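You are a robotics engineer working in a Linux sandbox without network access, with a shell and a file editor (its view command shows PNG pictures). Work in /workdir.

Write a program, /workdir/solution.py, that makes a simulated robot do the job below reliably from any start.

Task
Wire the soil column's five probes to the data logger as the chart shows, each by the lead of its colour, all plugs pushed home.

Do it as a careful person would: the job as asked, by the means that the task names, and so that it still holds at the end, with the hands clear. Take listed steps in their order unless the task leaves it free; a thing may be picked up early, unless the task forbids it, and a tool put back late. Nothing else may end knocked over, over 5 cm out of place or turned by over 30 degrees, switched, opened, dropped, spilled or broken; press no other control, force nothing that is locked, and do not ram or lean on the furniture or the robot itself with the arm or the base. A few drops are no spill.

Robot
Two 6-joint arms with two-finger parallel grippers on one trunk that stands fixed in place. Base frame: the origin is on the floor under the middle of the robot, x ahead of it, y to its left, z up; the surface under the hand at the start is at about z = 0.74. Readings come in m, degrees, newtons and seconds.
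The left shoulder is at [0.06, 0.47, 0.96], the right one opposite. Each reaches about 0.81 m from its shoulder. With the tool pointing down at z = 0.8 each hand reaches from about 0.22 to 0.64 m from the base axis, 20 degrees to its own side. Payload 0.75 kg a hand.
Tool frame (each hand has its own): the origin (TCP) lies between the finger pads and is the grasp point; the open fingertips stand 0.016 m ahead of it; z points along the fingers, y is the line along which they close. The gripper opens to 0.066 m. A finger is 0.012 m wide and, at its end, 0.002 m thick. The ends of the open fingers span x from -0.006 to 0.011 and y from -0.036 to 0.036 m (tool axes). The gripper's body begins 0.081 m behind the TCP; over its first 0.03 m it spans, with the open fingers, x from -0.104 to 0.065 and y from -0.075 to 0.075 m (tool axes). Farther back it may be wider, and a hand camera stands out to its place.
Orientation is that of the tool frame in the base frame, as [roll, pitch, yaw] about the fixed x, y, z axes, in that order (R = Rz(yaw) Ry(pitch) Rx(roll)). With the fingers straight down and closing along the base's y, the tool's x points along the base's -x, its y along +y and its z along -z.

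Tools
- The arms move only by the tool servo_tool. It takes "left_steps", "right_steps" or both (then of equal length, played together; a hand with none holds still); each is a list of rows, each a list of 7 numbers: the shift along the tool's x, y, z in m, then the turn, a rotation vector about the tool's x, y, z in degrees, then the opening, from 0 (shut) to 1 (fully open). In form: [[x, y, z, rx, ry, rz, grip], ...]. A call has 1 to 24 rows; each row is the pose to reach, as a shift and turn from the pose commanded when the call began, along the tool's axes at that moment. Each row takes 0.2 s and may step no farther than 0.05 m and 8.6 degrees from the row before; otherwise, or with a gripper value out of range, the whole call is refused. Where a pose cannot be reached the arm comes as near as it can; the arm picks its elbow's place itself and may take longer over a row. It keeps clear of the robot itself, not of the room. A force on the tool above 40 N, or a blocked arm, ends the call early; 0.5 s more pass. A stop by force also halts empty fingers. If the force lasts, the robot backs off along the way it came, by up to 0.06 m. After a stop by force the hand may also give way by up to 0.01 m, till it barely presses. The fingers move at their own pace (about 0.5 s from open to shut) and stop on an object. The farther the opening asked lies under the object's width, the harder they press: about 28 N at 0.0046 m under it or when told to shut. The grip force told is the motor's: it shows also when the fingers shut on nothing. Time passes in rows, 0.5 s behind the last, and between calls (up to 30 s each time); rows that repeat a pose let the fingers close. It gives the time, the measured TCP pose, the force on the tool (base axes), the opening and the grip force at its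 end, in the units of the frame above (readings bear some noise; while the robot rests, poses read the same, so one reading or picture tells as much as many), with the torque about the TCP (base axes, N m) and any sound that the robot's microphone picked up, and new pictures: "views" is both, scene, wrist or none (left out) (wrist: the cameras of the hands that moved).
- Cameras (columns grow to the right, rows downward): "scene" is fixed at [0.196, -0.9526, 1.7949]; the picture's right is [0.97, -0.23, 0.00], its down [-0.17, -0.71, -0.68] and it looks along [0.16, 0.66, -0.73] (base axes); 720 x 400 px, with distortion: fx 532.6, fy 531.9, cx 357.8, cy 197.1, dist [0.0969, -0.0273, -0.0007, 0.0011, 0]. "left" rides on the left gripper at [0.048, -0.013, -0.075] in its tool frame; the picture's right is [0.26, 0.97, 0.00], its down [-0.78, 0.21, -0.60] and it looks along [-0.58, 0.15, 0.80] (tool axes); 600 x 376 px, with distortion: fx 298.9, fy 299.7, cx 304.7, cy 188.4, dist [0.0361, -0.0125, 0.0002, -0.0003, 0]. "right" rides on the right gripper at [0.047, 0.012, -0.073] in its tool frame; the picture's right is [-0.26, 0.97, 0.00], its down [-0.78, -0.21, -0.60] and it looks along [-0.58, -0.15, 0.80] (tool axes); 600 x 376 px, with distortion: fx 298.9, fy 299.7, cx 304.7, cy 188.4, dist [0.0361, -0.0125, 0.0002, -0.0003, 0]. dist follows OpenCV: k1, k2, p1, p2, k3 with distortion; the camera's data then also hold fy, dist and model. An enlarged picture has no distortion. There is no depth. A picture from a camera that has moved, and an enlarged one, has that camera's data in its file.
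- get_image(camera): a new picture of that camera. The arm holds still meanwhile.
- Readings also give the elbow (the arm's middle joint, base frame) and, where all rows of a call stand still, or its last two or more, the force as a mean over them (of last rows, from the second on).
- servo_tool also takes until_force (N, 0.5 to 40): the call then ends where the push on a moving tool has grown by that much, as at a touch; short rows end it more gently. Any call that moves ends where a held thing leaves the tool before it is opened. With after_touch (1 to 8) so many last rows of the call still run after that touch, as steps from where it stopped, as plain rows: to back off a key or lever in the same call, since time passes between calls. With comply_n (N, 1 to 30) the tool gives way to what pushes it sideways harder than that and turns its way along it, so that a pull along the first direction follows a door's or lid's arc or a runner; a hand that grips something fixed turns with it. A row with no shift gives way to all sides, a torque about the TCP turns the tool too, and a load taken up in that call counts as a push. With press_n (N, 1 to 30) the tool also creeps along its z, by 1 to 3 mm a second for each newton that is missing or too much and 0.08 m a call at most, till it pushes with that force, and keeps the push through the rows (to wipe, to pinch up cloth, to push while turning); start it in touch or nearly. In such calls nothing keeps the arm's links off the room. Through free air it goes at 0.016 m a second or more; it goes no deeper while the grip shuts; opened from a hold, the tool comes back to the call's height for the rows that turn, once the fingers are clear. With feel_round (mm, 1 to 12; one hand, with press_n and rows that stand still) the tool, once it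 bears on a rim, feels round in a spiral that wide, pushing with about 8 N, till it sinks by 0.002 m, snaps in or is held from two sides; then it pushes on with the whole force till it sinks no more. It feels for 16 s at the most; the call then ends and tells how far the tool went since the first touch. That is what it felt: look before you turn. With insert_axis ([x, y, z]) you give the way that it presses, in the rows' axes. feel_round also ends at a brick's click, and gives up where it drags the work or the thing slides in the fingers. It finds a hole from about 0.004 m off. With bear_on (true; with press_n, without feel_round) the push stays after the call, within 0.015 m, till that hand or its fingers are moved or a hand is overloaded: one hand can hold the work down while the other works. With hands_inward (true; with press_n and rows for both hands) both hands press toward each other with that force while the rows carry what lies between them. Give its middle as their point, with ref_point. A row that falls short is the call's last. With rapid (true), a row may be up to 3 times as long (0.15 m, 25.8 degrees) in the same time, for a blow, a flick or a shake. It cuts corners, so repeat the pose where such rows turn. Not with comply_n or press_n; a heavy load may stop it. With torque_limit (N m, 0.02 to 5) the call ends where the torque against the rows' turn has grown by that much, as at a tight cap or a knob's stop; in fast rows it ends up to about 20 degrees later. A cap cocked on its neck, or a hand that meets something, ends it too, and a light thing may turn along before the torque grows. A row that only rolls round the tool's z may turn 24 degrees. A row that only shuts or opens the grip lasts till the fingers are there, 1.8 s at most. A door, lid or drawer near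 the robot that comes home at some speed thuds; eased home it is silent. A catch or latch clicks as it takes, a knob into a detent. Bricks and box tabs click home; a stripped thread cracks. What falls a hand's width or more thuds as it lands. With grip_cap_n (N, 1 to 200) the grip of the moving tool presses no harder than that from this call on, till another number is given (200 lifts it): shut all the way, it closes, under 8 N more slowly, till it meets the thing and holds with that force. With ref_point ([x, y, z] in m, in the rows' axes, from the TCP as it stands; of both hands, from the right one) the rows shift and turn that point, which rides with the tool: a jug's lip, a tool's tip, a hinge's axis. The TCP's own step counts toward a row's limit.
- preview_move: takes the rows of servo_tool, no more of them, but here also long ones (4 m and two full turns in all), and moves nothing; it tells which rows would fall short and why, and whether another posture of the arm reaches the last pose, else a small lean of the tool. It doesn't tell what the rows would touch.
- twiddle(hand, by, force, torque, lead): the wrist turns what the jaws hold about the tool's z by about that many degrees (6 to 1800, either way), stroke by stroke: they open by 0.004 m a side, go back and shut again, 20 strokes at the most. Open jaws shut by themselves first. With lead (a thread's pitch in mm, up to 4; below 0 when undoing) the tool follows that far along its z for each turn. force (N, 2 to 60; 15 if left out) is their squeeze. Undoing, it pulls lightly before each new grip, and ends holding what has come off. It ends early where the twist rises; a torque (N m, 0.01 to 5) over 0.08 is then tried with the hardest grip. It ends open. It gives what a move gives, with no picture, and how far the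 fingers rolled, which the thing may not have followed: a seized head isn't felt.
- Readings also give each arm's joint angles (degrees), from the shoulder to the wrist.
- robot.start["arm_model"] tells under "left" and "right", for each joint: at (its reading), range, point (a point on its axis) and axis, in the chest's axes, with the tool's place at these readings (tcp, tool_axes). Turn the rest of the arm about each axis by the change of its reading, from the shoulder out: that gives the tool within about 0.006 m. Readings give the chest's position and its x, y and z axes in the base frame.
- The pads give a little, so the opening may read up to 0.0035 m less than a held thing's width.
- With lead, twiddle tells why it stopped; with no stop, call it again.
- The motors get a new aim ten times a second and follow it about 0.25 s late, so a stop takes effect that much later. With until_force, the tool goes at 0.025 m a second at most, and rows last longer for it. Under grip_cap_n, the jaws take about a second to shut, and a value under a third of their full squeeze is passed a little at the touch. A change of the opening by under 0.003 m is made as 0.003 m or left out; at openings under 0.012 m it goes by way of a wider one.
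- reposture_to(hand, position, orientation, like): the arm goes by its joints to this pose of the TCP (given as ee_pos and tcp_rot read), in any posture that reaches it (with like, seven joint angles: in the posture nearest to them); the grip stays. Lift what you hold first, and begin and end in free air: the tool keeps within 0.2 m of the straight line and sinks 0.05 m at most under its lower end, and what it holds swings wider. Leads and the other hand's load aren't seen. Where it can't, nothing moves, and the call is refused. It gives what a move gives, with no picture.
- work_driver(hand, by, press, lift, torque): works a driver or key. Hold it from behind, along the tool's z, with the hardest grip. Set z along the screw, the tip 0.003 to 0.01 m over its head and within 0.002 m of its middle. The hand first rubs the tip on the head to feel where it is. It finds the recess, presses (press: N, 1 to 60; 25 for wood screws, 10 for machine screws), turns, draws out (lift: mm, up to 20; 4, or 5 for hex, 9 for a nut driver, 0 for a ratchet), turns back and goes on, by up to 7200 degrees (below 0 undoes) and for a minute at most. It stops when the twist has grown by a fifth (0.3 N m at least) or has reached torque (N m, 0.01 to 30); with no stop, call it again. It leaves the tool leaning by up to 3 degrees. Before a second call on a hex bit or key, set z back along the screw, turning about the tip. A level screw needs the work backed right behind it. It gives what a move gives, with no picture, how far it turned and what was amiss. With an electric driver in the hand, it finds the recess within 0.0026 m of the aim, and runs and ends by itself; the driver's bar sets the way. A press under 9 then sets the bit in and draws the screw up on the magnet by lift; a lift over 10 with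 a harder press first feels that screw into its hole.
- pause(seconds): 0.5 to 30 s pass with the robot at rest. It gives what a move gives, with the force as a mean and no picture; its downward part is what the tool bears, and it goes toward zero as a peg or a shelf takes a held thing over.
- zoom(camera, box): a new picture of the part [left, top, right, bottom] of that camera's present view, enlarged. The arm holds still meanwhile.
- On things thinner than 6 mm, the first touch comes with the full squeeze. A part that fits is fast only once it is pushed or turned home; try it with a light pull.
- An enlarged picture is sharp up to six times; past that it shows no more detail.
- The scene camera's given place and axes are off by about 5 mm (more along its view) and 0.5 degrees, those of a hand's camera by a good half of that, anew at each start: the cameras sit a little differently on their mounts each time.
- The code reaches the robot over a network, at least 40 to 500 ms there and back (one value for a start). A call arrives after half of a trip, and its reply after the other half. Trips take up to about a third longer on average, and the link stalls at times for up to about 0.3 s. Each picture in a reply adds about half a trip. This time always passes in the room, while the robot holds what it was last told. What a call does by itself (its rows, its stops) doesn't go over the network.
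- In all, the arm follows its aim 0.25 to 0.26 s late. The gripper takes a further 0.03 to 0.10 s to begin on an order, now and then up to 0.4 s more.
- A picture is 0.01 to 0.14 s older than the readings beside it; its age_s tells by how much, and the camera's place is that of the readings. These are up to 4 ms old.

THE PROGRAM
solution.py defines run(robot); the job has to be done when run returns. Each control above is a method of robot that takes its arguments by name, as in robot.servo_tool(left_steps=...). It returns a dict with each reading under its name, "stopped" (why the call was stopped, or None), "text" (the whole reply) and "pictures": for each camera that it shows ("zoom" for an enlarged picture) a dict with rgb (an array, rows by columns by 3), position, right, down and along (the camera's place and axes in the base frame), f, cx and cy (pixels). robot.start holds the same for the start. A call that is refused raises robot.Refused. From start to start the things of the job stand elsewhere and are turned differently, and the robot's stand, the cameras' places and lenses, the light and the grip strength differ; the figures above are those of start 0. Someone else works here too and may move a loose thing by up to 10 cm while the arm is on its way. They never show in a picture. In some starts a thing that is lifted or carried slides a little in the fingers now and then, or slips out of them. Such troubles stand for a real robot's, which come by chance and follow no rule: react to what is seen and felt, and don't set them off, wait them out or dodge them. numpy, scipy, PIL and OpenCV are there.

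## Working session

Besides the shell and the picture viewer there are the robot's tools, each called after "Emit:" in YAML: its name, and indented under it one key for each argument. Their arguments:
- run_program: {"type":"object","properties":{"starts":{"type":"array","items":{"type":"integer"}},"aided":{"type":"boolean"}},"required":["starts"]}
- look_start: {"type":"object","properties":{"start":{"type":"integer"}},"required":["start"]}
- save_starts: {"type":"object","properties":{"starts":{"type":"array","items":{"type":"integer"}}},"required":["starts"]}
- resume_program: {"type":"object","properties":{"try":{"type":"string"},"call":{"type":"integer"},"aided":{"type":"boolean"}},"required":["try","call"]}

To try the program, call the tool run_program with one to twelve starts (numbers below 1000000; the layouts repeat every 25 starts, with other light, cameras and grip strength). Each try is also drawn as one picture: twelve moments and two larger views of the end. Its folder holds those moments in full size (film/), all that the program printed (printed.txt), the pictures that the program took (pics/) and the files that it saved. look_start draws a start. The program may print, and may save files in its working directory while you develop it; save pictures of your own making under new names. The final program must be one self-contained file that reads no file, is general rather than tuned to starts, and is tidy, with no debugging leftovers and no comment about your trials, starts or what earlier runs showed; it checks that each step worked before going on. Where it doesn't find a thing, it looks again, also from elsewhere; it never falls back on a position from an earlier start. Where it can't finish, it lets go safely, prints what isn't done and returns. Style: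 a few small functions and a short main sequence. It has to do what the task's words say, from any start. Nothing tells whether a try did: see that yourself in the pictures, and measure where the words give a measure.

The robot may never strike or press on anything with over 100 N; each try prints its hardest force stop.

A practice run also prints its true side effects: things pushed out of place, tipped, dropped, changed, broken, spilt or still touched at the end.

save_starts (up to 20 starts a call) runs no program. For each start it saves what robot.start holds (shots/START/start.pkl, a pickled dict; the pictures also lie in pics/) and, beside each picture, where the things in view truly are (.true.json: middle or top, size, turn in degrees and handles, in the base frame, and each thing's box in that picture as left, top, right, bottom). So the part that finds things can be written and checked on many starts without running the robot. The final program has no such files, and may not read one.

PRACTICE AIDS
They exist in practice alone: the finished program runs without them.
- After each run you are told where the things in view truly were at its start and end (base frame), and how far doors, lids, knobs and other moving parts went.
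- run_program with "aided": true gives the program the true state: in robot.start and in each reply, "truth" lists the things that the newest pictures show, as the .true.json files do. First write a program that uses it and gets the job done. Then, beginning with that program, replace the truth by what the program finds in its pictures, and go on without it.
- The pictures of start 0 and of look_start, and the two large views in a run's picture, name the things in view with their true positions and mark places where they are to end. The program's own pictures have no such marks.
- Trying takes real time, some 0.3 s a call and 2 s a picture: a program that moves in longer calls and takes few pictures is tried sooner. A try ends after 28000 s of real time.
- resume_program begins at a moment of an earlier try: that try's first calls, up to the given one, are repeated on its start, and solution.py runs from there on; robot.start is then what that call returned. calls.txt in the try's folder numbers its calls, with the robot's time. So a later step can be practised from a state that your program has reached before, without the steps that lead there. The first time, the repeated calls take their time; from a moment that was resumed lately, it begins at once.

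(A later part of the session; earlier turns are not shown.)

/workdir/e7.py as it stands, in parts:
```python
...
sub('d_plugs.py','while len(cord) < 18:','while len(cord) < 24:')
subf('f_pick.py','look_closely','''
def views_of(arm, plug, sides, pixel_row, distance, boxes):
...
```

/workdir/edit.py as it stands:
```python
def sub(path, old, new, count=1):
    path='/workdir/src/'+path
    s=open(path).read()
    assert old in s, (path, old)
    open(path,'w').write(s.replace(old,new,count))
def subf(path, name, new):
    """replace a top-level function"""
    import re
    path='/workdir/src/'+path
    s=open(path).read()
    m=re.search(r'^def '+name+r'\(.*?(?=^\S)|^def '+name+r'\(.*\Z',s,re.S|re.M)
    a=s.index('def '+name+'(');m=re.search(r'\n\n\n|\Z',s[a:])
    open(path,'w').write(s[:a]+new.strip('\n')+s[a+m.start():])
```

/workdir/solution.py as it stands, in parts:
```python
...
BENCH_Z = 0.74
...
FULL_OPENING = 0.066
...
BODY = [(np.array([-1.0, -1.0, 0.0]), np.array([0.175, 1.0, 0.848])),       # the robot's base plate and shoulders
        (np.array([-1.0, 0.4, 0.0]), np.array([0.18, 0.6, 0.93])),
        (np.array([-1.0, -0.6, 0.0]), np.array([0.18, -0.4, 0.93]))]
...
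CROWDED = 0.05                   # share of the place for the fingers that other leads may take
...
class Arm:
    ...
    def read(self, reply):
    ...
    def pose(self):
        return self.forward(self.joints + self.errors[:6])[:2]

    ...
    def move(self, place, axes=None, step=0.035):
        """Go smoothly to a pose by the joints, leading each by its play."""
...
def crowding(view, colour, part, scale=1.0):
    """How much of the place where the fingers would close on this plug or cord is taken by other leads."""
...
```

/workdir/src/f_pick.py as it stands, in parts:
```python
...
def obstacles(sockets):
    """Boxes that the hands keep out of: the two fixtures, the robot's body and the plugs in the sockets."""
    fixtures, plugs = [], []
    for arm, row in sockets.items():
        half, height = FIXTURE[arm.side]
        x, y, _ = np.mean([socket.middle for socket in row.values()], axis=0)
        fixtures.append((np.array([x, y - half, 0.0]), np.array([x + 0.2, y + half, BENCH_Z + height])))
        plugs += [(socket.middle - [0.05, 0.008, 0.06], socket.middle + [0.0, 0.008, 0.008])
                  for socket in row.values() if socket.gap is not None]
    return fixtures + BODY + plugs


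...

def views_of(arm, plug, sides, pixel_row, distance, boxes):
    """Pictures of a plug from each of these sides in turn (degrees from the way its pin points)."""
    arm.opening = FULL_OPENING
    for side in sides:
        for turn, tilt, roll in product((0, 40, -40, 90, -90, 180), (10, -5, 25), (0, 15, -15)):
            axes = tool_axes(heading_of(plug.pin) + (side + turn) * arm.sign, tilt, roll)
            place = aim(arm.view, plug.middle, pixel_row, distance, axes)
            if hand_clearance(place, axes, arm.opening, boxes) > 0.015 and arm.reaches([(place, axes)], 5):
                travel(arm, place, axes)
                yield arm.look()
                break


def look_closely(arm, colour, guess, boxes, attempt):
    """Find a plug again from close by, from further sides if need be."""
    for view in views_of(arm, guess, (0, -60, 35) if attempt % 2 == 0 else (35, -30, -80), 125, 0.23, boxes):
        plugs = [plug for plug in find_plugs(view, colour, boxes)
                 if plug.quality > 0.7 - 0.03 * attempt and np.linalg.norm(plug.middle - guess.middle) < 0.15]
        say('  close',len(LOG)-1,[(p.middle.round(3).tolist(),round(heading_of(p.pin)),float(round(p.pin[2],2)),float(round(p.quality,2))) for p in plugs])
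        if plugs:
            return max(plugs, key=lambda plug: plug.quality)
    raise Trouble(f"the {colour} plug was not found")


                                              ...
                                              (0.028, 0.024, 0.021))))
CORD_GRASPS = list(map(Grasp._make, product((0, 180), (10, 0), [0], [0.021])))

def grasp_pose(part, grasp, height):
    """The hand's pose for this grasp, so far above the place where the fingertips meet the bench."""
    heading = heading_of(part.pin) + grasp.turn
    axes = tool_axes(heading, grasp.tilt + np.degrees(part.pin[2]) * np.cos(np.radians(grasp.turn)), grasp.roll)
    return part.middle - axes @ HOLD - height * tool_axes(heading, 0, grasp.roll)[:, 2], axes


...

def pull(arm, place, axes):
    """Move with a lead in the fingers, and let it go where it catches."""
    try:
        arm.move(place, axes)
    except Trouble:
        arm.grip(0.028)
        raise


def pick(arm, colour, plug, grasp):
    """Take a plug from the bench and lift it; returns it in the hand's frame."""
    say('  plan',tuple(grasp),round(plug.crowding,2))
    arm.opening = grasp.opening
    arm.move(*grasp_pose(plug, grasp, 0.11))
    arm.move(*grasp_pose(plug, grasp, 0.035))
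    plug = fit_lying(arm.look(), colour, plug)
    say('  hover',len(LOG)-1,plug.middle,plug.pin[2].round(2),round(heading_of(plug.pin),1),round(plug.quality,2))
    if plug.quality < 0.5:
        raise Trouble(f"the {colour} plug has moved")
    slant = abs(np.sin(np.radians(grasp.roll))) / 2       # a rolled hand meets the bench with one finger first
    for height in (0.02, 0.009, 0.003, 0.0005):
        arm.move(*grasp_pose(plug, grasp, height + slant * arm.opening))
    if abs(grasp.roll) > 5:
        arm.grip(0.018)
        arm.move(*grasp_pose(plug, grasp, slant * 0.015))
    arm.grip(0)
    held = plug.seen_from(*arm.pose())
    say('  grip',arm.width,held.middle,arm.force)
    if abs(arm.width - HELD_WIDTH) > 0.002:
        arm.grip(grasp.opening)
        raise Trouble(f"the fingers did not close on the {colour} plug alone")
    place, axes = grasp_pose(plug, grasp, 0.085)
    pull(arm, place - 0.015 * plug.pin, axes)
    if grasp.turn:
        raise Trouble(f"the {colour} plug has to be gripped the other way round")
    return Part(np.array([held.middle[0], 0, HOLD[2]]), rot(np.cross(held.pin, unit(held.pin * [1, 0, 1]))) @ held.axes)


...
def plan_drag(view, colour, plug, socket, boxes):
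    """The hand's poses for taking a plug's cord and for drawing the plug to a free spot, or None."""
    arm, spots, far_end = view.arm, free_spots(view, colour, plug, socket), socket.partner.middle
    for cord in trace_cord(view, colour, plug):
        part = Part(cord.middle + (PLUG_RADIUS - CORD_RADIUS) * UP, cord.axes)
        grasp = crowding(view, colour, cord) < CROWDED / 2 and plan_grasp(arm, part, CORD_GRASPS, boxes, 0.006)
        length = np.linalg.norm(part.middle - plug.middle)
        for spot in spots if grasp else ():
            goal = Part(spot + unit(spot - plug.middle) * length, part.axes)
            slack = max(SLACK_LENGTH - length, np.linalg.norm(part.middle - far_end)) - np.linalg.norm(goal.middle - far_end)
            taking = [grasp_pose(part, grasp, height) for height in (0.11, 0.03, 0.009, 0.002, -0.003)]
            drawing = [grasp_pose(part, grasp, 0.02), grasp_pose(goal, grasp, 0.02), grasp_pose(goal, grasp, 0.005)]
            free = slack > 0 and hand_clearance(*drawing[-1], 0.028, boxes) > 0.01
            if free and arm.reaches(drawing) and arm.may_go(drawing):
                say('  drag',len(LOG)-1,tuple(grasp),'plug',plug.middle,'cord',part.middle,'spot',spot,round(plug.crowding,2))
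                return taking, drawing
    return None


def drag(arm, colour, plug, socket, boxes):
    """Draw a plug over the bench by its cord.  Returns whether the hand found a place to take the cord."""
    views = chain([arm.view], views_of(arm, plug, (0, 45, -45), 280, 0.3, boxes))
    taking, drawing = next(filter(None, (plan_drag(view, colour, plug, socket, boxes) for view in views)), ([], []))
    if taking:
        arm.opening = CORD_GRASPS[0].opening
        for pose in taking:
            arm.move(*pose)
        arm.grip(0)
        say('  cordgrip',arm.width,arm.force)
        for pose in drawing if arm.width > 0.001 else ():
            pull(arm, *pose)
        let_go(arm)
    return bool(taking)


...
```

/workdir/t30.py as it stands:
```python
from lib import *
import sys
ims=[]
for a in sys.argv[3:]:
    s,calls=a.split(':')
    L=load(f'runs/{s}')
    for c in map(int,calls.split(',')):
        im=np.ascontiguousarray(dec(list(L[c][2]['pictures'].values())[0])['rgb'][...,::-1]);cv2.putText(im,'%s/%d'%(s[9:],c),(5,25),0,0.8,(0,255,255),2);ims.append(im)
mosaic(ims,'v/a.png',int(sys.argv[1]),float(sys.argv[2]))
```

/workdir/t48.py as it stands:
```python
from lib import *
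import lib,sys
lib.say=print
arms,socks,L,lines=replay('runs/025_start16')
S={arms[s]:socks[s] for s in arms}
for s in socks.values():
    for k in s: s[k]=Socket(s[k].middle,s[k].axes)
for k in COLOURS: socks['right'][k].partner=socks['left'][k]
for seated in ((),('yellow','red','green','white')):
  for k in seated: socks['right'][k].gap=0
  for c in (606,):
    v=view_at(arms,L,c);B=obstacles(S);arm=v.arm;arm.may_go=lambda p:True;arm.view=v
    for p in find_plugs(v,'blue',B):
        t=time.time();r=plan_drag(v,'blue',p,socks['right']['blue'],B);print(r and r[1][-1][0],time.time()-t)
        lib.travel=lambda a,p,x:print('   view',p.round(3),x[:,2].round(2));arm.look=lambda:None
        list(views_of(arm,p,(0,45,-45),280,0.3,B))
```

```bash
cd /workdir && python t30.py 3 0.8 025_start14:776,786,810,820,952,959; grep -E " (78[7-9]|79[0-5]|96[0-6]) r to" runs/025_start14/out.txt | cut -c1-130
```

```text
   787 r to [ 0.4676 -0.3342  0.7809] err [ 1.2 -0.3  0.8] [ 0.5 -0.4 -0.2] F [-5.6 -2.6  2.5] w 0.0275 t 888.6  []
   788 r to [ 0.4704 -0.3339  0.7703] err [5.1 1.4 5.5] [ 0.2 -0.9  0.2] F [-3.9 -5.1  9.6] w 0.0272 t 889.4  []
   789 r to [ 0.4719 -0.3337  0.7645] err [ 7.3  2.3 10.3] [ 0.4 -1.8  0.5] F [-1.  -4.3 18.6] w 0.0262 t 890.1  []
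   790 r to [ 0.4726 -0.3336  0.7621] err [ 7.6  2.3 11.2] [ 0.5 -1.6  0.5] F [ 3.3 -2.3 24.2] w 0.0255 t 890.9  []
   792 r to [ 0.4731 -0.3335  0.76  ] err [ 6.2  2.4 10.1] [ 0.6 -1.3  0.4] F [-1.7 -4.1 38.6] w 0.017 t 892.7  []
   960 r to [ 0.3168 -0.2591  0.7781] err [ 1.2 -1.5  0.3] [ 0.  -0.4 -0.5] F [1.8 1.5 2.4] w 0.0275 t 1086.0  []
   961 r to [ 0.3168 -0.2591  0.7671] err [2.2 1.5 2.2] [ 0.2 -0.3  0.3] F [-2.9 -3.9  9.9] w 0.0275 t 1086.8  []
   962 r to [ 0.3168 -0.2591  0.7611] err [5.7 2.5 7.3] [ 0.6 -1.3  1. ] F [ 5.5  0.9 24.9] w 0.027 t 1087.6  []
   963 r to [ 0.3168 -0.2591  0.7586] err [6.8 2.2 9.7] [ 0.8 -1.3  0.4] F [ 4.3 -3.4 36. ] w 0.0265 t 1088.4  []
   965 r to [ 0.3181 -0.2441  0.8432] err [ -9.7  -2.6 -21.5] [-1.7  2.6 -1. ] F [-0.6 -0.9 -5.3] w 0.0127 t 1090.9  []
   966 r to [ 0.3998 -0.1645  0.845 ] err [-1.2  0.1  1.1] [ 0.1  0.2 -0.2] F [-5.8 -8.2  0.2] w 0.0127 t 1093.3  []
```

View /workdir/v/a.png

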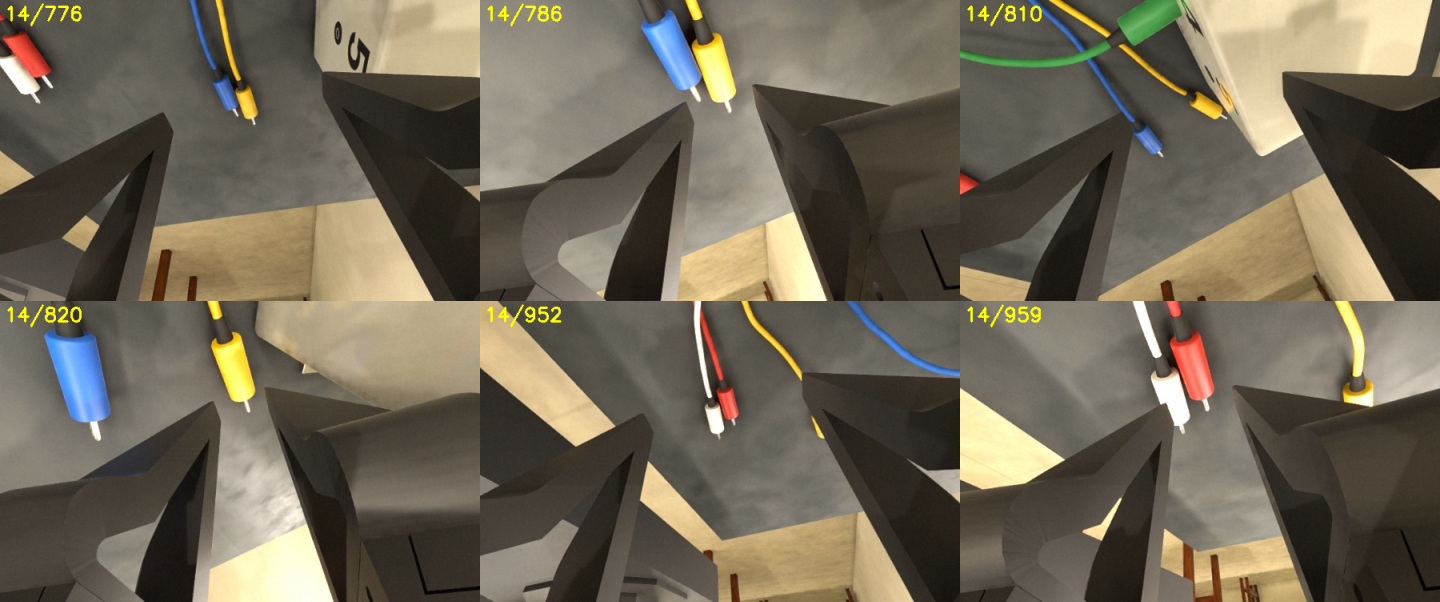

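```bash
cd /workdir && cat > e8.py <<'E'
from edit import *
sub('f_pick.py','''def views_of(arm, plug, sides, pixel_row, distance, boxes):
    """Pictures of a plug from each of these sides in turn (degrees from the way its pin points)."""
    arm.opening = FULL_OPENING
''','''def views_of(arm, plug, sides, boxes, wide=False):
    """Pictures of a plug from each of these sides in turn (degrees from the way its pin points); wide ones show its cord."""
    pixel_row, distance, tilts = (280, 0.3, (-32, -20)) if wide else (125, 0.23, (10, -5, 25))
    arm.opening = FULL_OPENING
''')
sub('f_pick.py','(0, 40, -40, 90, -90, 180), (10, -5, 25), (0, 15, -15))','(0, 40, -40, 90, -90, 180), tilts, (0, 15, -15))')
sub('f_pick.py','(35, -30, -80), 125, 0.23, boxes)','(35, -30, -80), boxes)')
sub('f_pick.py','(0, 45, -45), 280, 0.3, boxes)','(0, 45, -45), boxes, wide=True)')
sub('f_pick.py','(10, 0), [0], [0.021])','(10, 0), [0], [0.016])')
sub('f_pick.py','crowding(view, colour, cord) < CROWDED / 2','crowding(view, colour, cord, 0.7) < CROWDED / 2')
sub('f_pick.py','''    for height in (0.02, 0.009, 0.003, 0.0005):
        arm.move(*grasp_pose(plug, grasp, height + slant * arm.opening))
''','''    descend(arm, [grasp_pose(plug, grasp, height + slant * arm.opening) for height in (0.02, 0.009, 0.003, 0.0005)])
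''')
sub('f_pick.py','''        arm.move(*grasp_pose(plug, grasp, slant * 0.015))
''','''        descend(arm, [grasp_pose(plug, grasp, slant * 0.015)])
''')
sub('f_pick.py','''        for pose in taking:
            arm.move(*pose)
''','''        arm.move(*taking[0])
        descend(arm, taking[1:])
''')
sub('f_pick.py','''def pull(''','''def descend(arm, poses):
    """Go down through these poses, but no farther once the fingers rest on something."""
    for place, axes in poses:
        arm.move(place, axes)
        if place[2] < BENCH_Z + 0.032 and arm.pose()[0][2] > place[2] + 0.006:
            break


def pull(''')
E
python e8.py; sed -i 's/280,0.3,B/B,True/' t48.py; python t48.py | head -5; cat > t49.py <<'E'
import glob,re,numpy as np
# height errors of the low descent moves
E=[]
for f in glob.glob('runs/025_*/out.txt')+glob.glob('runs/023_*/out.txt'):
    L=open(f).read().split('\n')
    for i,l in enumerate(L):
        if l.startswith('  hover'):
            e=[]
            for m in L[i+1:i+5]:
                a=re.findall(r'\[(.*?)\]',m)
                if ' to [' in m:e.append(float(a[1].split()[2]))
            if len(e)==4:E.append(e)
print(len(E));print(np.percentile(E,[0,50,90,97,100],axis=0))
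E
python t49.py; cat src/*.py > solution.py
```

```text
  drag -1 (0, 10, 0, 0.016) plug [ 0.5658 -0.2893  0.7465] cord [ 0.5365 -0.2666  0.7467] spot [ 0.4378 -0.3124  0.7465] 0.0
[ 0.3984 -0.317   0.7631] 0.09717750549316406
   view [ 0.488 -0.211  0.933] [-0.44  0.3  -0.85]
   view [ 0.566 -0.179  0.933] [-0.09  0.52 -0.85]
   view [ 0.456 -0.289  0.933] [-0.52 -0.09 -0.85]
139
[[-2.7   -2.7   -3.4   -2.2  ]
 [ 0.    -0.5   -0.8    0.   ]
 [ 1.12   0.5    0.4    0.92 ]
 [ 2.272  2.13   1.1    2.658]
 [ 7.2    5.5   10.3   11.2  ]]
```

```bash
cd /workdir && ls runs/025_start17/film | tail -4; python -c "
import cv2,glob
f=sorted(glob.glob('runs/025_start17/film/*'))[-1];im=cv2.imread(f);print(im.shape);cv2.imwrite('v/a.png',cv2.resize(im,None,fx=900/im.shape[1],fy=900/im.shape[1]))"
```

```text
08_950s.png
09_1170s.png
10_1440s.png
11_1723s.png
(400, 640, 3)
```

View /workdir/v/a.png

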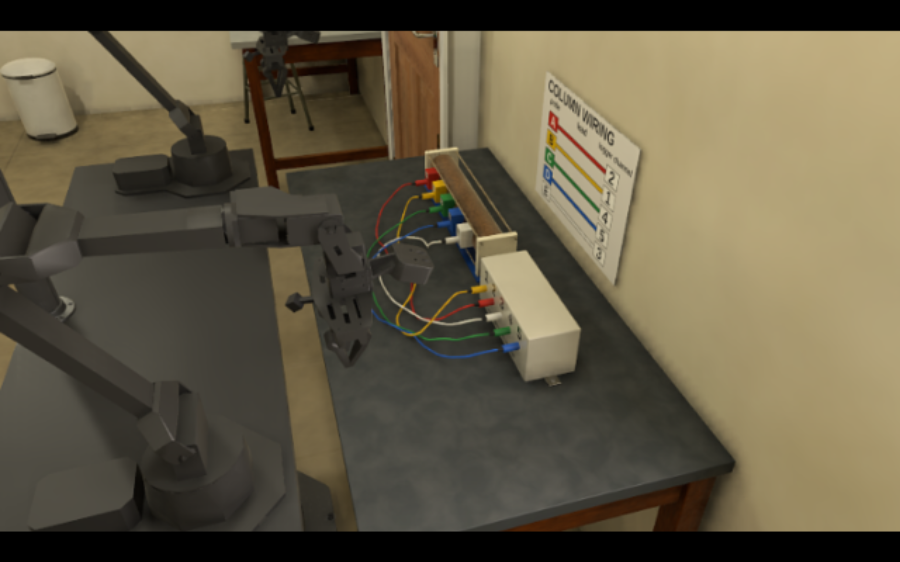

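```bash
cd /workdir && python - <<'E'
from edit import *
sub('f_pick.py','''the two fixtures, the robot's body and the plugs in the sockets."""''','''the two fixtures, the wall, the robot's body and the plugs in the sockets."""''')
sub('f_pick.py','''    return fixtures + BODY + plugs''','''    wall = np.array([x + 0.12, -2.0, 0.0]), np.full(3, 2.0)
    return [*fixtures, wall, *BODY, *plugs]''')
E
cat src/*.py > solution.py; python t48.py | head -5; rm -rf runs/024_*/log.pkl runs/025_*/pics
```

```text
  drag -1 (0, 10, 0, 0.016) plug [ 0.5658 -0.2893  0.7465] cord [ 0.5365 -0.2666  0.7467] spot [ 0.4378 -0.3124  0.7465] 0.0
[ 0.3984 -0.317   0.7631] 0.09093523025512695
   view [ 0.488 -0.211  0.933] [-0.44  0.3  -0.85]
   view [ 0.566 -0.179  0.933] [-0.09  0.52 -0.85]
   view [ 0.456 -0.289  0.933] [-0.52 -0.09 -0.85]
```

Emit:
run_program:
  starts: [41,39,31,47,48,25,26,27,28,30,33,35]
  aided: true

```text
start 41: the program ran to its end; ended at 1626 s after 1108 calls; force stops 1, the hardest at 40 N; side effects: none; picture: runs/026_start41/film.png
truly, at the start (base frame, m): red lead middle [0.482, -0.112, 0.743]; red plug middle [0.494, 0.253, 0.747], turned 30.0 degrees; red plug middle [0.47, -0.477, 0.747], turned 0.0 degrees; yellow lead middle [0.518, 0.046, 0.743]; yellow plug middle [0.509, -0.319, 0.747], turned 21.0 degrees; green lead middle [0.31, 0.029, 0.743]; green plug middle [0.331, 0.393, 0.747], turned 176.0 degrees; green plug middle [0.291, -0.336, 0.747], turned 171.0 degrees; blue lead middle [0.452, 0.049, 0.744]; blue plug middle [0.415, 0.41, 0.747], turned 9.0 degrees; blue plug middle [0.56, -0.288, 0.747], turned -139.0 degrees; white lead middle [0.381, -0.056, 0.743]; white plug middle [0.389, 0.309, 0.747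], turned 4.0 degrees; white plug middle [0.372, -0.421, 0.747], turned 178.0 degrees
truly, at the end (base frame, m): red lead middle [0.448, 0.048, 0.76]; red plug middle [0.577, 0.32, 0.795], turned -89.0 degrees; red plug middle [0.577, -0.195, 0.795], turned -91.0 degrees; yellow lead middle [0.49, 0.045, 0.757]; yellow plug middle [0.577, 0.25, 0.795], turned 86.0 degrees; yellow plug middle [0.577, -0.15, 0.795], turned -88.0 degrees; green lead middle [0.443, -0.018, 0.762]; green plug middle [0.577, 0.18, 0.795], turned -89.0 degrees; green plug middle [0.577, -0.285, 0.795], turned -91.0 degrees; blue lead middle [0.442, -0.082, 0.759]; blue plug middle [0.577, 0.11, 0.795], turned -90.0 degrees; blue plug middle [0.577, -0.33, 0.795], turned -91.0 degrees; white lead middle [0.399, -0.082, 0.761]; white plug middle [0.577, -0.24, 0.794], turned -93.0 degrees
All ten plugs are home.

start 39: the program ran to its end; ended at 1220 s after 1082 calls; force stops 0; side effects: none; picture: runs/026_start39/film.png
truly, at the start (base frame, m): red lead middle [0.346, -0.043, 0.743]; red plug middle [0.385, 0.32, 0.747], turned 1.0 degrees; red plug middle [0.308, -0.406, 0.747], turned -5.0 degrees; yellow lead middle [0.494, -0.04, 0.743]; yellow plug middle [0.506, 0.325, 0.747], turned 0.0 degrees; yellow plug middle [0.482, -0.405, 0.747], turned 154.0 degrees; green lead middle [0.342, 0.146, 0.743]; green plug middle [0.392, 0.506, 0.747], turned 170.0 degrees; green plug middle [0.287, -0.214, 0.747], turned 179.0 degrees; blue lead middle [0.436, 0.031, 0.743]; blue plug middle [0.407, 0.395, 0.747], turned 130.0 degrees; blue plug middle [0.464, -0.333, 0.747], turned -176.0 degrees; white lead middle [0.321, 0.075, 0.744]; white plug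 middle [0.329, 0.436, 0.747], turned -3.0 degrees; white plug middle [0.299, -0.282, 0.747], turned 164.0 degrees
truly, at the end (base frame, m): red lead middle [0.393, 0.112, 0.759]; red plug middle [0.527, 0.37, 0.795], turned -88.0 degrees; red plug middle [0.527, -0.145, 0.795], turned -94.0 degrees; yellow lead middle [0.397, 0.08, 0.757]; yellow plug middle [0.527, 0.3, 0.795], turned 89.0 degrees; yellow plug middle [0.527, -0.1, 0.795], turned -90.0 degrees; green lead middle [0.389, 0.022, 0.76]; green plug middle [0.527, 0.23, 0.795], turned 84.0 degrees; green plug middle [0.527, -0.235, 0.795], turned -91.0 degrees; blue lead middle [0.395, -0.029, 0.759]; blue plug middle [0.527, 0.16, 0.795], turned 90.0 degrees; blue plug middle [0.527, -0.28, 0.795], turned -90.0 degrees; white lead middle [0.355, -0.027, 0.758]; white plug middle [0.527, 0.09, 0.795], turned -90.0 degrees; white plug middle [0.527, -0.19, 0.795], turned -91.0 degrees
the yellow plug sits badly in the fingers
All ten plugs are home.

start 31: the program ran to its end; ended at 1805 s after 1431 calls; force stops 0; side effects: none; picture: runs/026_start31/film.png
truly, at the start (base frame, m): red lead middle [0.423, -0.041, 0.744]; red plug middle [0.502, 0.316, 0.747], turned -18.0 degrees; red plug middle [0.38, -0.403, 0.747], turned 172.0 degrees; yellow lead middle [0.437, -0.073, 0.744]; yellow plug middle [0.382, 0.283, 0.747], turned 7.0 degrees; yellow plug middle [0.501, -0.43, 0.747], turned -174.0 degrees; green lead middle [0.317, -0.032, 0.743]; green plug middle [0.305, 0.333, 0.747], turned -178.0 degrees; green plug middle [0.331, -0.397, 0.747], turned 176.0 degrees; blue lead middle [0.464, 0.059, 0.746]; blue plug middle [0.476, 0.374, 0.749], turned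 174.0 degrees; blue plug middle [0.451, -0.292, 0.747], turned 0.0 degrees; white lead middle [0.478, -0.001, 0.743]; white plug middle [0.445, 0.354, 0.747], turned -14.0 degrees; white plug middle [0.503, -0.363, 0.747], turned -175.0 degrees
truly, at the end (base frame, m): red lead middle [0.455, 0.087, 0.76]; red plug middle [0.577, 0.37, 0.795], turned -88.0 degrees; red plug middle [0.577, -0.145, 0.795], turned -90.0 degrees; yellow lead middle [0.452, 0.053, 0.759]; yellow plug middle [0.577, 0.3, 0.795], turned -85.0 degrees; yellow plug middle [0.577, -0.1, 0.795], turned 91.0 degrees; green lead middle [0.429, -0.003, 0.759]; green plug middle [0.577, 0.23, 0.795], turned -26.0 degrees; green plug middle [0.577, -0.235, 0.795], turned -92.0 degrees; blue lead middle [0.459, -0.021, 0.761]; blue plug middle [0.577, 0.16, 0.795], turned -93.0 degrees; blue plug middle [0.577, -0.28, 0.795], turned -88.0 degrees; white lead middle [0.465, -0.03, 0.762]; white plug middle [0.577, 0.09, 0.795], turned -90.0 degrees; white plug middle [0.577, -0.19, 0.795], turned 90.0 degrees
the fingers did not close on the yellow plug alone
the fingers did not close on the yellow plug alone
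the white plug sits badly in the fingers
the white plug has moved
the yellow plug would not go in
All ten plugs are home.

start 47: the program ran to its end; ended at 1420 s after 1073 calls; force stops 0; side effects: none; picture: runs/026_start47/film.png
truly, at the start (base frame, m): red lead middle [0.521, -0.016, 0.743]; red plug middle [0.543, 0.348, 0.747], turned 6.0 degrees; yellow lead middle [0.45, 0.021, 0.743]; yellow plug middle [0.489, 0.384, 0.747], turned -2.0 degrees; yellow plug middle [0.416, -0.342, 0.747], turned 160.0 degrees; green lead middle [0.324, 0.155, 0.743]; green plug middle [0.366, 0.518, 0.747], turned 173.0 degrees; green plug middle [0.284, -0.207, 0.747], turned 166.0 degrees; blue lead middle [0.485, 0.138, 0.743]; blue plug middle [0.519, 0.502, 0.747], turned 23.0 degrees; blue plug middle [0.447, -0.225, 0.747], turned 174.0 degrees; white lead middle [0.346, 0.012, 0.743]; white plug middle [0.368, 0.376, 0.747], turned 1.0 degrees; white plug middle [0.321, -0.353, 0.747], turned 175.0 degrees
truly, at the end (base frame, m): red lead middle [0.469, 0.171, 0.757]; red plug middle [0.577, 0.42, 0.795], turned 89.0 degrees; red plug middle [0.577, -0.095, 0.795], turned -91.0 degrees; yellow lead middle [0.434, 0.105, 0.759]; yellow plug middle [0.577, 0.35, 0.795], turned -89.0 degrees; yellow plug middle [0.577, -0.05, 0.795], turned -89.0 degrees; green lead middle [0.428, 0.055, 0.76]; green plug middle [0.577, 0.28, 0.795], turned 54.0 degrees; green plug middle [0.577, -0.185, 0.795], turned -90.0 degrees; blue lead middle [0.492, 0.025, 0.761]; blue plug middle [0.577, 0.21, 0.795], turned 103.0 degrees; blue plug middle [0.577, -0.23, 0.795], turned -90.0 degrees; white lead middle [0.403, 0.004, 0.758]; white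 plug middle [0.577, 0.14, 0.795], turned -90.0 degrees; white plug middle [0.577, -0.14, 0.795], turned -90.0 degrees
All ten plugs are home.

start 48: the program ran to its end; ended at 1456 s after 1122 calls; force stops 0; side effects: none; picture: runs/026_start48/film.png
truly, at the start (base frame, m): red lead middle [0.325, -0.054, 0.743]; red plug middle [0.334, 0.312, 0.747], turned 172.0 degrees; red plug middle [0.315, -0.42, 0.747], turned -3.0 degrees; yellow lead middle [0.496, -0.005, 0.743]; yellow plug middle [0.485, 0.36, 0.747], turned 3.0 degrees; yellow plug middle [0.506, -0.369, 0.747], turned 169.0 degrees; green lead middle [0.38, -0.028, 0.743]; green plug middle [0.436, 0.316, 0.747], turned -33.0 degrees; green plug middle [0.369, -0.391, 0.747], turned 170.0 degrees; blue lead middle [0.392, 0.124, 0.744]; blue plug middle [0.422, 0.474, 0.747], turned 156.0 degrees; blue plug middle [0.42, -0.225, 0.747], turned -14.0 degrees; white lead middle [0.301, 0.037, 0.743]; white plug middle [0.304, 0.401, 0.747], turned 4.0 degrees; white plug middle [0.252, -0.32, 0.747], turned 159.0 degrees
truly, at the end (base frame, m): red lead middle [0.393, 0.104, 0.76]; red plug middle [0.527, 0.37, 0.795], turned -80.0 degrees; red plug middle [0.527, -0.145, 0.795], turned -97.0 degrees; yellow lead middle [0.399, 0.061, 0.759]; yellow plug middle [0.527, 0.3, 0.795], turned 89.0 degrees; yellow plug middle [0.527, -0.1, 0.795], turned -90.0 degrees; green lead middle [0.389, -0.002, 0.758]; green plug middle [0.527, 0.23, 0.795], turned -82.0 degrees; green plug middle [0.527, -0.235, 0.795], turned -94.0 degrees; blue lead middle [0.406, -0.007, 0.76]; blue plug middle [0.527, 0.16, 0.795], turned -90.0 degrees; blue plug middle [0.527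, -0.28, 0.795], turned -91.0 degrees; white lead middle [0.359, -0.016, 0.76]; white plug middle [0.527, 0.09, 0.795], turned -89.0 degrees; white plug middle [0.527, -0.19, 0.795], turned -92.0 degrees
the yellow plug sits badly in the fingers
All ten plugs are home.

start 25: the program ran to its end; ended at 1671 s after 1224 calls; force stops 1, the hardest at 40 N; side effects: none; picture: runs/026_start25/film.png
truly, at the start (base frame, m): red lead middle [0.492, -0.068, 0.743]; red plug middle [0.525, 0.294, 0.747], turned 180.0 degrees; red plug middle [0.458, -0.431, 0.747], turned -4.0 degrees; yellow lead middle [0.505, 0.019, 0.744]; yellow plug middle [0.519, 0.382, 0.747], turned -4.0 degrees; yellow plug middle [0.494, -0.345, 0.747], turned 177.0 degrees; green lead middle [0.262, -0.02, 0.743]; green plug middle [0.272, 0.344, 0.747], turned 178.0 degrees; blue lead middle [0.374, 0.036, 0.743]; blue plug middle [0.368, 0.401, 0.747], turned 164.0 degrees; blue plug middle [0.379, -0.329, 0.747], turned -180.0 degrees; white lead middle [0.304, 0.015, 0.743]; white plug middle [0.312, 0.38, 0.747], turned 4.0 degrees; white plug middle [0.295, -0.35, 0.747], turned 178.0 degrees
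truly, at the end (base frame, m): red lead middle [0.403, 0.07, 0.756]; red plug middle [0.527, 0.32, 0.795], turned -88.0 degrees; red plug middle [0.527, -0.195, 0.795], turned -92.0 degrees; yellow lead middle [0.392, 0.01, 0.758]; yellow plug middle [0.527, 0.25, 0.795], turned -88.0 degrees; yellow plug middle [0.527, -0.15, 0.795], turned 90.0 degrees; green lead middle [0.382, -0.052, 0.759]; green plug middle [0.527, -0.285, 0.795], turned -92.0 degrees; blue lead middle [0.413, -0.053, 0.758]; blue plug middle [0.527, -0.33, 0.795], turned 101.0 degrees; white lead middle [0.371, -0.06, 0.759]; white plug middle [0.527, -0.24, 0.795], turned 96.0 degrees
the red plug sits badly in the fingers
the yellow plug sits badly in the fingers
All ten plugs are home.

start 26: the program ran to its end; ended at 1312 s after 1053 calls; force stops 0; side effects: none; picture: runs/026_start26/film.png
truly, at the start (base frame, m): red lead middle [0.359, -0.072, 0.743]; red plug middle [0.363, 0.293, 0.747], turned 8.0 degrees; red plug middle [0.354, -0.437, 0.747], turned 0.0 degrees; yellow lead middle [0.49, -0.043, 0.743]; yellow plug middle [0.482, 0.322, 0.747], turned 3.0 degrees; yellow plug middle [0.498, -0.408, 0.747], turned 169.0 degrees; green lead middle [0.284, 0.061, 0.743]; green plug middle [0.286, 0.426, 0.747], turned 179.0 degrees; blue lead middle [0.431, -0.082, 0.743]; blue plug middle [0.42, 0.283, 0.747], turned 165.0 degrees; blue plug middle [0.442, -0.447, 0.747], turned -179.0 degrees; white lead middle [0.303, -0.077, 0.743]; white plug middle [0.306, 0.288, 0.747], turned 4.0 degrees; white plug middle [0.299, -0.442, 0.747], turned 179.0 degrees
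truly, at the end (base frame, m): red lead middle [0.391, 0.064, 0.761]; red plug middle [0.527, 0.32, 0.795], turned -77.0 degrees; red plug middle [0.527, -0.195, 0.795], turned -90.0 degrees; yellow lead middle [0.406, 0.042, 0.757]; yellow plug middle [0.527, 0.25, 0.795], turned 90.0 degrees; yellow plug middle [0.527, -0.15, 0.795], turned 89.0 degrees; green lead middle [0.376, -0.045, 0.762]; green plug middle [0.527, 0.18, 0.795], turned -99.0 degrees; blue lead middle [0.385, -0.107, 0.758]; blue plug middle [0.527, 0.11, 0.795], turned -89.0 degrees; white lead middle [0.36, -0.089, 0.756]; white plug middle [0.527, 0.04, 0.795], turned -91.0 degrees
All ten plugs are home.

start 27: the program ran to its end; ended at 1474 s after 1253 calls; force stops 0; side effects: none; picture: runs/026_start27/film.png
truly, at the start (base frame, m): red lead middle [0.356, -0.043, 0.743]; red plug middle [0.339, 0.322, 0.747], turned 18.0 degrees; red plug middle [0.372, -0.407, 0.747], turned 4.0 degrees; yellow lead middle [0.51, 0.018, 0.744]; yellow plug middle [0.509, 0.377, 0.747], turned -5.0 degrees; yellow plug middle [0.511, -0.343, 0.747], turned 178.0 degrees; green lead middle [0.298, 0.002, 0.743]; green plug middle [0.28, 0.367, 0.747], turned -177.0 degrees; green plug middle [0.317, -0.362, 0.747], turned 173.0 degrees; blue lead middle [0.486, 0.093, 0.744]; blue plug middle [0.544, 0.448, 0.747], turned -5.0 degrees; blue plug middle [0.327, -0.224, 0.747], turned 136.0 degrees; white lead middle [0.442, 0.002, 0.743]; white plug middle [0.429, 0.367, 0.747], turned 2.0 degrees; white plug middle [0.454, -0.363, 0.747], turned -179.0 degrees
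truly, at the end (base frame, m): red lead middle [0.449, 0.091, 0.76]; red plug middle [0.577, 0.37, 0.795], turned 87.0 degrees; red plug middle [0.577, -0.145, 0.795], turned -90.0 degrees; yellow lead middle [0.493, 0.035, 0.759]; yellow plug middle [0.577, 0.3, 0.795], turned -87.0 degrees; yellow plug middle [0.577, -0.1, 0.795], turned -89.0 degrees; green lead middle [0.439, -0.009, 0.758]; green plug middle [0.577, 0.23, 0.795], turned -76.0 degrees; green plug middle [0.577, -0.235, 0.795], turned -92.0 degrees; blue lead middle [0.52, -0.051, 0.76]; blue plug middle [0.577, 0.16, 0.795], turned -90.0 degrees; blue plug middle [0.577, -0.28, 0.795], turned 90.0 degrees; white lead middle [0.474, -0.032, 0.758]; white plug middle [0.577, 0.09, 0.795], turned -91.0 degrees; white plug middle [0.577, -0.19, 0.795], turned -89.0 degrees
the right arm was stopped
the right arm was stopped
the blue plug was not found
the blue plug was not found
the blue plug was not found
the blue plug sits badly in the fingers
All ten plugs are home.

start 28: the program ran to its end; ended at 2626 s after 1931 calls; force stops 2, the hardest at 42 N; side effects: none; picture: runs/026_start28/film.png
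truly, at the start (base frame, m): red lead middle [0.529, 0.14, 0.743]; red plug middle [0.572, 0.5, 0.747], turned -6.0 degrees; red plug middle [0.487, -0.219, 0.747], turned -178.0 degrees; yellow lead middle [0.48, 0.042, 0.744]; yellow plug middle [0.432, -0.319, 0.747], turned -8.0 degrees; green lead middle [0.372, 0.107, 0.743]; green plug middle [0.416, 0.469, 0.747], turned -6.0 degrees; green plug middle [0.263, -0.23, 0.747], turned 138.0 degrees; blue lead middle [0.502, 0.054, 0.744]; blue plug middle [0.457, 0.411, 0.747], turned -177.0 degrees; blue plug middle [0.56, -0.3, 0.747], turned 4.0 degrees; white lead middle [0.319, 0.024, 0.743]; white plug middle [0.286, 0.388, 0.747], turned 5.0 degrees; white plug middle [0.348, -0.34, 0.747], turned 179.0 degrees
truly, at the end (base frame, m): red lead middle [0.485, 0.078, 0.756]; red plug middle [0.577, 0.37, 0.795], turned 89.0 degrees; red plug middle [0.576, -0.145, 0.795], turned -90.0 degrees; yellow lead middle [0.464, 0.075, 0.758]; yellow plug middle [0.577, 0.3, 0.795], turned 90.0 degrees; yellow plug middle [0.575, -0.1, 0.795], turned -91.0 degrees; green lead middle [0.42, 0.073, 0.752]; green plug middle [0.577, 0.23, 0.795], turned -89.0 degrees; green plug middle [0.482, -0.092, 0.749], turned -103.0 degrees; blue lead middle [0.473, -0.025, 0.767]; blue plug middle [0.577, 0.16, 0.795], turned -90.0 degrees; blue plug middle [0.577, -0.28, 0.795], turned 95.0 degrees; white lead middle [0.403, -0.045, 0.759]; white plug middle [0.577, 0.09, 0.795], turned -90.0 degrees; white plug middle [0.577, -0.19, 0.795], turned -91.0 degrees
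the red plug sits badly in the fingers
the red plug sits badly in the fingers
the green plug has moved
the green plug has moved
the fingers did not close on the green plug alone
the right arm was stopped
the right arm was stopped
Not plugged in: green at the logger

start 30: the program ran to its end; ended at 1313 s after 1032 calls; force stops 0; side effects: none; picture: runs/026_start30/film.png
truly, at the start (base frame, m): red lead middle [0.459, -0.079, 0.743]; red plug middle [0.511, 0.28, 0.747], turned 175.0 degrees; red plug middle [0.395, -0.437, 0.747], turned -9.0 degrees; yellow lead middle [0.4, -0.016, 0.743]; yellow plug middle [0.446, 0.342, 0.747], turned -6.0 degrees; yellow plug middle [0.356, -0.37, 0.747], turned 179.0 degrees; green lead middle [0.321, 0.11, 0.743]; green plug middle [0.31, 0.474, 0.747], turned -179.0 degrees; green plug middle [0.333, -0.255, 0.747], turned 172.0 degrees; blue lead middle [0.477, 0.118, 0.744]; blue plug middle [0.513, 0.478, 0.747], turned 179.0 degrees; blue plug middle [0.442, -0.232, 0.747], turned -28.0 degrees; white lead middle [0.394, 0.117, 0.743]; white plug middle [0.396, 0.478, 0.747], turned 1.0 degrees; white plug middle [0.402, -0.241, 0.747], turned 172.0 degrees
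truly, at the end (base frame, m): red lead middle [0.427, 0.098, 0.755]; red plug middle [0.527, 0.37, 0.795], turned 88.0 degrees; red plug middle [0.527, -0.145, 0.795], turned -91.0 degrees; yellow lead middle [0.413, 0.04, 0.759]; yellow plug middle [0.527, 0.3, 0.795], turned -87.0 degrees; yellow plug middle [0.527, -0.1, 0.795], turned -88.0 degrees; green lead middle [0.377, 0.004, 0.759]; green plug middle [0.527, 0.23, 0.795], turned -84.0 degrees; green plug middle [0.527, -0.235, 0.795], turned -89.0 degrees; blue lead middle [0.457, -0.052, 0.756]; blue plug middle [0.527, 0.16, 0.795], turned 89.0 degrees; blue plug middle [0.527, -0.28, 0.795], turned 87.0 degrees; white lead middle [0.398, 0.008, 0.758]; white plug middle [0.527, 0.09, 0.795], turned -91.0 degrees; white plug middle [0.527, -0.19, 0.795], turned 89.0 degrees
All ten plugs are home.

start 33: the program ran to its end; ended at 1669 s after 1290 calls; force stops 0; side effects: none; picture: runs/026_start33/film.png
truly, at the start (base frame, m): red lead middle [0.341, -0.076, 0.743]; red plug middle [0.33, 0.286, 0.747], turned -178.0 degrees; red plug middle [0.372, -0.438, 0.747], turned 2.0 degrees; yellow lead middle [0.521, -0.026, 0.743]; yellow plug middle [0.549, 0.338, 0.747], turned -3.0 degrees; yellow plug middle [0.494, -0.39, 0.747], turned 151.0 degrees; green lead middle [0.427, -0.011, 0.743]; green plug middle [0.433, 0.354, 0.747], turned 179.0 degrees; green plug middle [0.423, -0.376, 0.747], turned 173.0 degrees; blue lead middle [0.565, 0.049, 0.743]; blue plug middle [0.568, 0.414, 0.747], turned 127.0 degrees; blue plug middle [0.561, -0.316, 0.747], turned 179.0 degrees; white lead middle [0.361, 0.064, 0.743]; white plug middle [0.362, 0.421, 0.747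], turned -6.0 degrees; white plug middle [0.33, -0.295, 0.747], turned -175.0 degrees
truly, at the end (base frame, m): red lead middle [0.442, 0.113, 0.76]; red plug middle [0.577, 0.37, 0.795], turned -87.0 degrees; red plug middle [0.577, -0.145, 0.795], turned -90.0 degrees; yellow lead middle [0.515, 0.107, 0.758]; yellow plug middle [0.577, 0.3, 0.795], turned 89.0 degrees; yellow plug middle [0.577, -0.1, 0.795], turned -88.0 degrees; green lead middle [0.431, 0.001, 0.758]; green plug middle [0.577, 0.23, 0.795], turned 88.0 degrees; green plug middle [0.577, -0.235, 0.795], turned -95.0 degrees; blue lead middle [0.435, -0.035, 0.757]; blue plug middle [0.577, 0.16, 0.795], turned 89.0 degrees; blue plug middle [0.577, -0.28, 0.795], turned -95.0 degrees; white lead middle [0.422, 0.0, 0.758]; white plug middle [0.577, 0.09, 0.795], turned -90.0 degrees; white plug middle [0.577, -0.19, 0.795], turned 113.0 degrees
the blue plug sits badly in the fingers
the fingers did not close on the red plug alone
the red plug sits badly in the fingers
All ten plugs are home.

start 35: the program ran to its end; ended at 1645 s after 1390 calls; force stops 1, the hardest at 40 N; side effects: none; picture: runs/026_start35/film.png
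truly, at the start (base frame, m): red lead middle [0.506, 0.004, 0.743]; red plug middle [0.572, 0.354, 0.747], turned 33.0 degrees; red plug middle [0.447, -0.353, 0.747], turned -6.0 degrees; yellow lead middle [0.543, 0.146, 0.743]; yellow plug middle [0.522, 0.508, 0.747], turned 5.0 degrees; yellow plug middle [0.564, -0.216, 0.747], turned 8.0 degrees; green lead middle [0.347, -0.019, 0.743]; green plug middle [0.325, 0.345, 0.747], turned -177.0 degrees; green plug middle [0.371, -0.383, 0.747], turned 178.0 degrees; blue lead middle [0.448, -0.026, 0.743]; blue plug middle [0.487, 0.337, 0.747], turned 127.0 degrees; blue plug middle [0.408, -0.389, 0.747], turned 173.0 degrees; white lead middle [0.375, 0.111, 0.743]; white plug middle [0.354, 0.476, 0.747], turned 8.0 degrees; white plug middle [0.394, -0.253, 0.747], turned -178.0 degrees
truly, at the end (base frame, m): red lead middle [0.443, 0.152, 0.762]; red plug middle [0.577, 0.42, 0.795], turned -52.0 degrees; red plug middle [0.577, -0.095, 0.795], turned -89.0 degrees; yellow lead middle [0.444, 0.139, 0.776]; yellow plug middle [0.576, 0.35, 0.795], turned 88.0 degrees; yellow plug middle [0.577, -0.05, 0.795], turned -89.0 degrees; green lead middle [0.432, 0.03, 0.76]; green plug middle [0.577, 0.28, 0.795], turned -80.0 degrees; green plug middle [0.577, -0.185, 0.795], turned -91.0 degrees; blue lead middle [0.445, -0.007, 0.755]; blue plug middle [0.577, 0.21, 0.795], turned -36.0 degrees; blue plug middle [0.577, -0.23, 0.795], turned 87.0 degrees; white lead middle [0.44, 0.062, 0.758]; white plug middle [0.576, 0.14, 0.795], turned -89.0 degrees; white plug middle [0.577, -0.14, 0.795], turned -92.0 degrees
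the blue plug was not found
the blue plug sits badly in the fingers
the right arm was stopped
All ten plugs are home.
```

```bash
cd /workdir; grep -E "^==|TROUBLE|BROKE|drag|cordgrip|plan|hover|regrip|  grip" runs/026_start28/out.txt | sed -n '/== right/,$p' | sed -E 's/  +/ /g' | cut -c1-165
```

```text
== right blue 665 [ 0.553 -0.3175 0.7453] -75 1.0 {'red': 0.0, 'yellow': 0.0, 'green': 0.0, 'blue': 0.0, 'white': 0.0}
 plan (0, 15, 25, 0.028) 0.0
 hover 700 [ 0.5512 -0.3174 0.7467] -0.0 -75.5 0.89
 grip 0.0127 [-0.0006 -0.0004 0.0145] [-3.5 -2.7 2.3]
== right yellow 762 [ 0.4198 -0.3334 0.7454] -101 1.0 {'red': 0.09, 'yellow': 0.0, 'green': 0.0, 'white': 0.0}
 plan (0, 15, 0, 0.028) 0.0
 hover 774 [ 0.4187 -0.3342 0.7455] -0.02 -101.3 0.88
 grip 0.0125 [-0.0021 -0.0009 0.0114] [5.6 2.4 5.9]
== right red 833 [ 0.4798 -0.2274 0.746 ] -102 0.81 {'red': 0.11, 'green': 0.0, 'white': 0.0}
 plan (0, 15, 0, 0.028) 0.03
 hover 850 [ 0.4784 -0.229 0.7458] -0.02 -102.4 0.88
 grip 0.0125 [-0.0007 0.0001 0.0114] [-1.5 -0.9 5. ]
TROUBLE 868 the red plug sits badly in the fingers
== right red 883 [ 0.4693 -0.2313 0.7464] -79 1.0 {'red': 0.0, 'green': 0.0, 'white': 0.0}
 plan (0, 15, 0, 0.024) 0.02
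 hover 898 [ 0.4688 -0.2321 0.7454] -0.01 -78.8 0.77
 grip 0.0127 [-0.0021 -0.0032 0.0121] [-6.6 -3.8 2.8]
TROUBLE 915 the red plug sits badly in the fingers
== right green 930 [ 0.245 -0.2354 0.7449] -153 1.0 {'red': 0.0, 'green': 0.0, 'white': 0.0}
 plan (0, 15, 0, 0.028) 0.04
 hover 943 [ 0.2444 -0.2357 0.746 ] -0.02 -153.5 0.89
 grip 0.0127 [-0.0025 0.0007 0.0119] [-1.2 -2.4 2.4]
== right green 1071 [ 0.5237 -0.2367 0.7464] 28 0.94 {'red': 0.0, 'green': 0.0, 'white': 0.0}
 plan (0, 15, -25, 0.021) 0.0
 hover 1087 [ 0.5165 -0.2408 0.7504] -0.0 43.6 0.39
TROUBLE 1087 the green plug has moved
== right green 1094 [ 0.5236 -0.2364 0.7462] 28 0.94 {'red': 0.0, 'green': 0.0, 'white': 0.0}
 drag 1102 (0, 10, 0, 0.016) plug [ 0.5219 -0.2349 0.7484] cord [ 0.4662 -0.2598 0.7634] spot [ 0.3988 -0.1931 0.7484] 0.0
 cordgrip 0.0011 [-0.5 -0.2 2.1]
== right white 1130 [ 0.338 -0.331 0.7455] -83 0.98 {'red': 0.0, 'white': 0.0, 'green': 0.0}
 plan (0, 15, 0, 0.028) 0.0
 hover 1139 [ 0.3373 -0.3305 0.7466] -0.01 -82.9 0.84
 grip 0.0127 [-0.0019 0.001 0.0102] [ 3. 4. 11.9]
== right red 1247 [ 0.4457 -0.2383 0.7464] -76 1.0 {'red': 0.0, 'green': 0.18}
 plan (0, 15, 0, 0.021) 0.0
 hover 1267 [ 0.4466 -0.2426 0.7386] 0.0 -75.4 0.62
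 grip 0.0127 [-0.0001 -0.0024 0.0185] [3. 2.3 2.7]
== right green 1373 [ 0.5102 -0.095 0.7468] 69 0.61 {'green': 0.29}
 drag 1389 (0, 10, 0, 0.016) plug [ 0.5005 -0.0961 0.7468] cord [ 0.463 -0.1244 0.7469] spot [ 0.4585 -0.1653 0.7468] 0.09
 cordgrip 0.0 [-5.9 -5.4 5.6]
== right green 1459 [ 0.5006 -0.099 0.7461] 78 0.75 {'green': 0.32}
 plan (0, 15, 0, 0.024) 0.18
 hover 1481 [ 0.4913 -0.1025 0.7451] -0.01 35.1 0.25
TROUBLE 1481 the green plug has moved
== right green 1547 [ 0.4996 -0.1011 0.7457] 81 0.69 {'green': 0.32}
 plan (0, 22, 0, 0.021) 0.08
 hover 1574 [ 0.4969 -0.1007 0.749 ] -0.38 66.0 0.64
 grip 0.0035 [-0.001 -0.0005 0.0181] [-4.9 -4.9 11.4]
TROUBLE 1580 the fingers did not close on the green plug alone
== right green 1645 [ 0.5129 -0.0953 0.7469] 63 0.72 {'green': 0.32}
 plan (0, 15, 0, 0.024) 0.13
 hover 1661 [ 0.508 -0.0992 0.7486] -0.25 52.5 0.84
 grip 0.0126 [-0.0041 0.0015 0.0055] [0.7 0.8 7.1]
TROUBLE 1668 the right arm was stopped
== right green 1719 [ 0.4741 -0.0818 0.7462] -7 0.81 {'green': 0.0}
 drag 1726 (0, 10, 0, 0.016) plug [ 0.4696 -0.0878 0.7465] cord [ 0.4344 -0.0964 0.7467] spot [ 0.3997 -0.0904 0.7465] 0.0
 cordgrip 0.0061 [-2.1 -3. 12.6]
TROUBLE 1735 the right arm was stopped
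```

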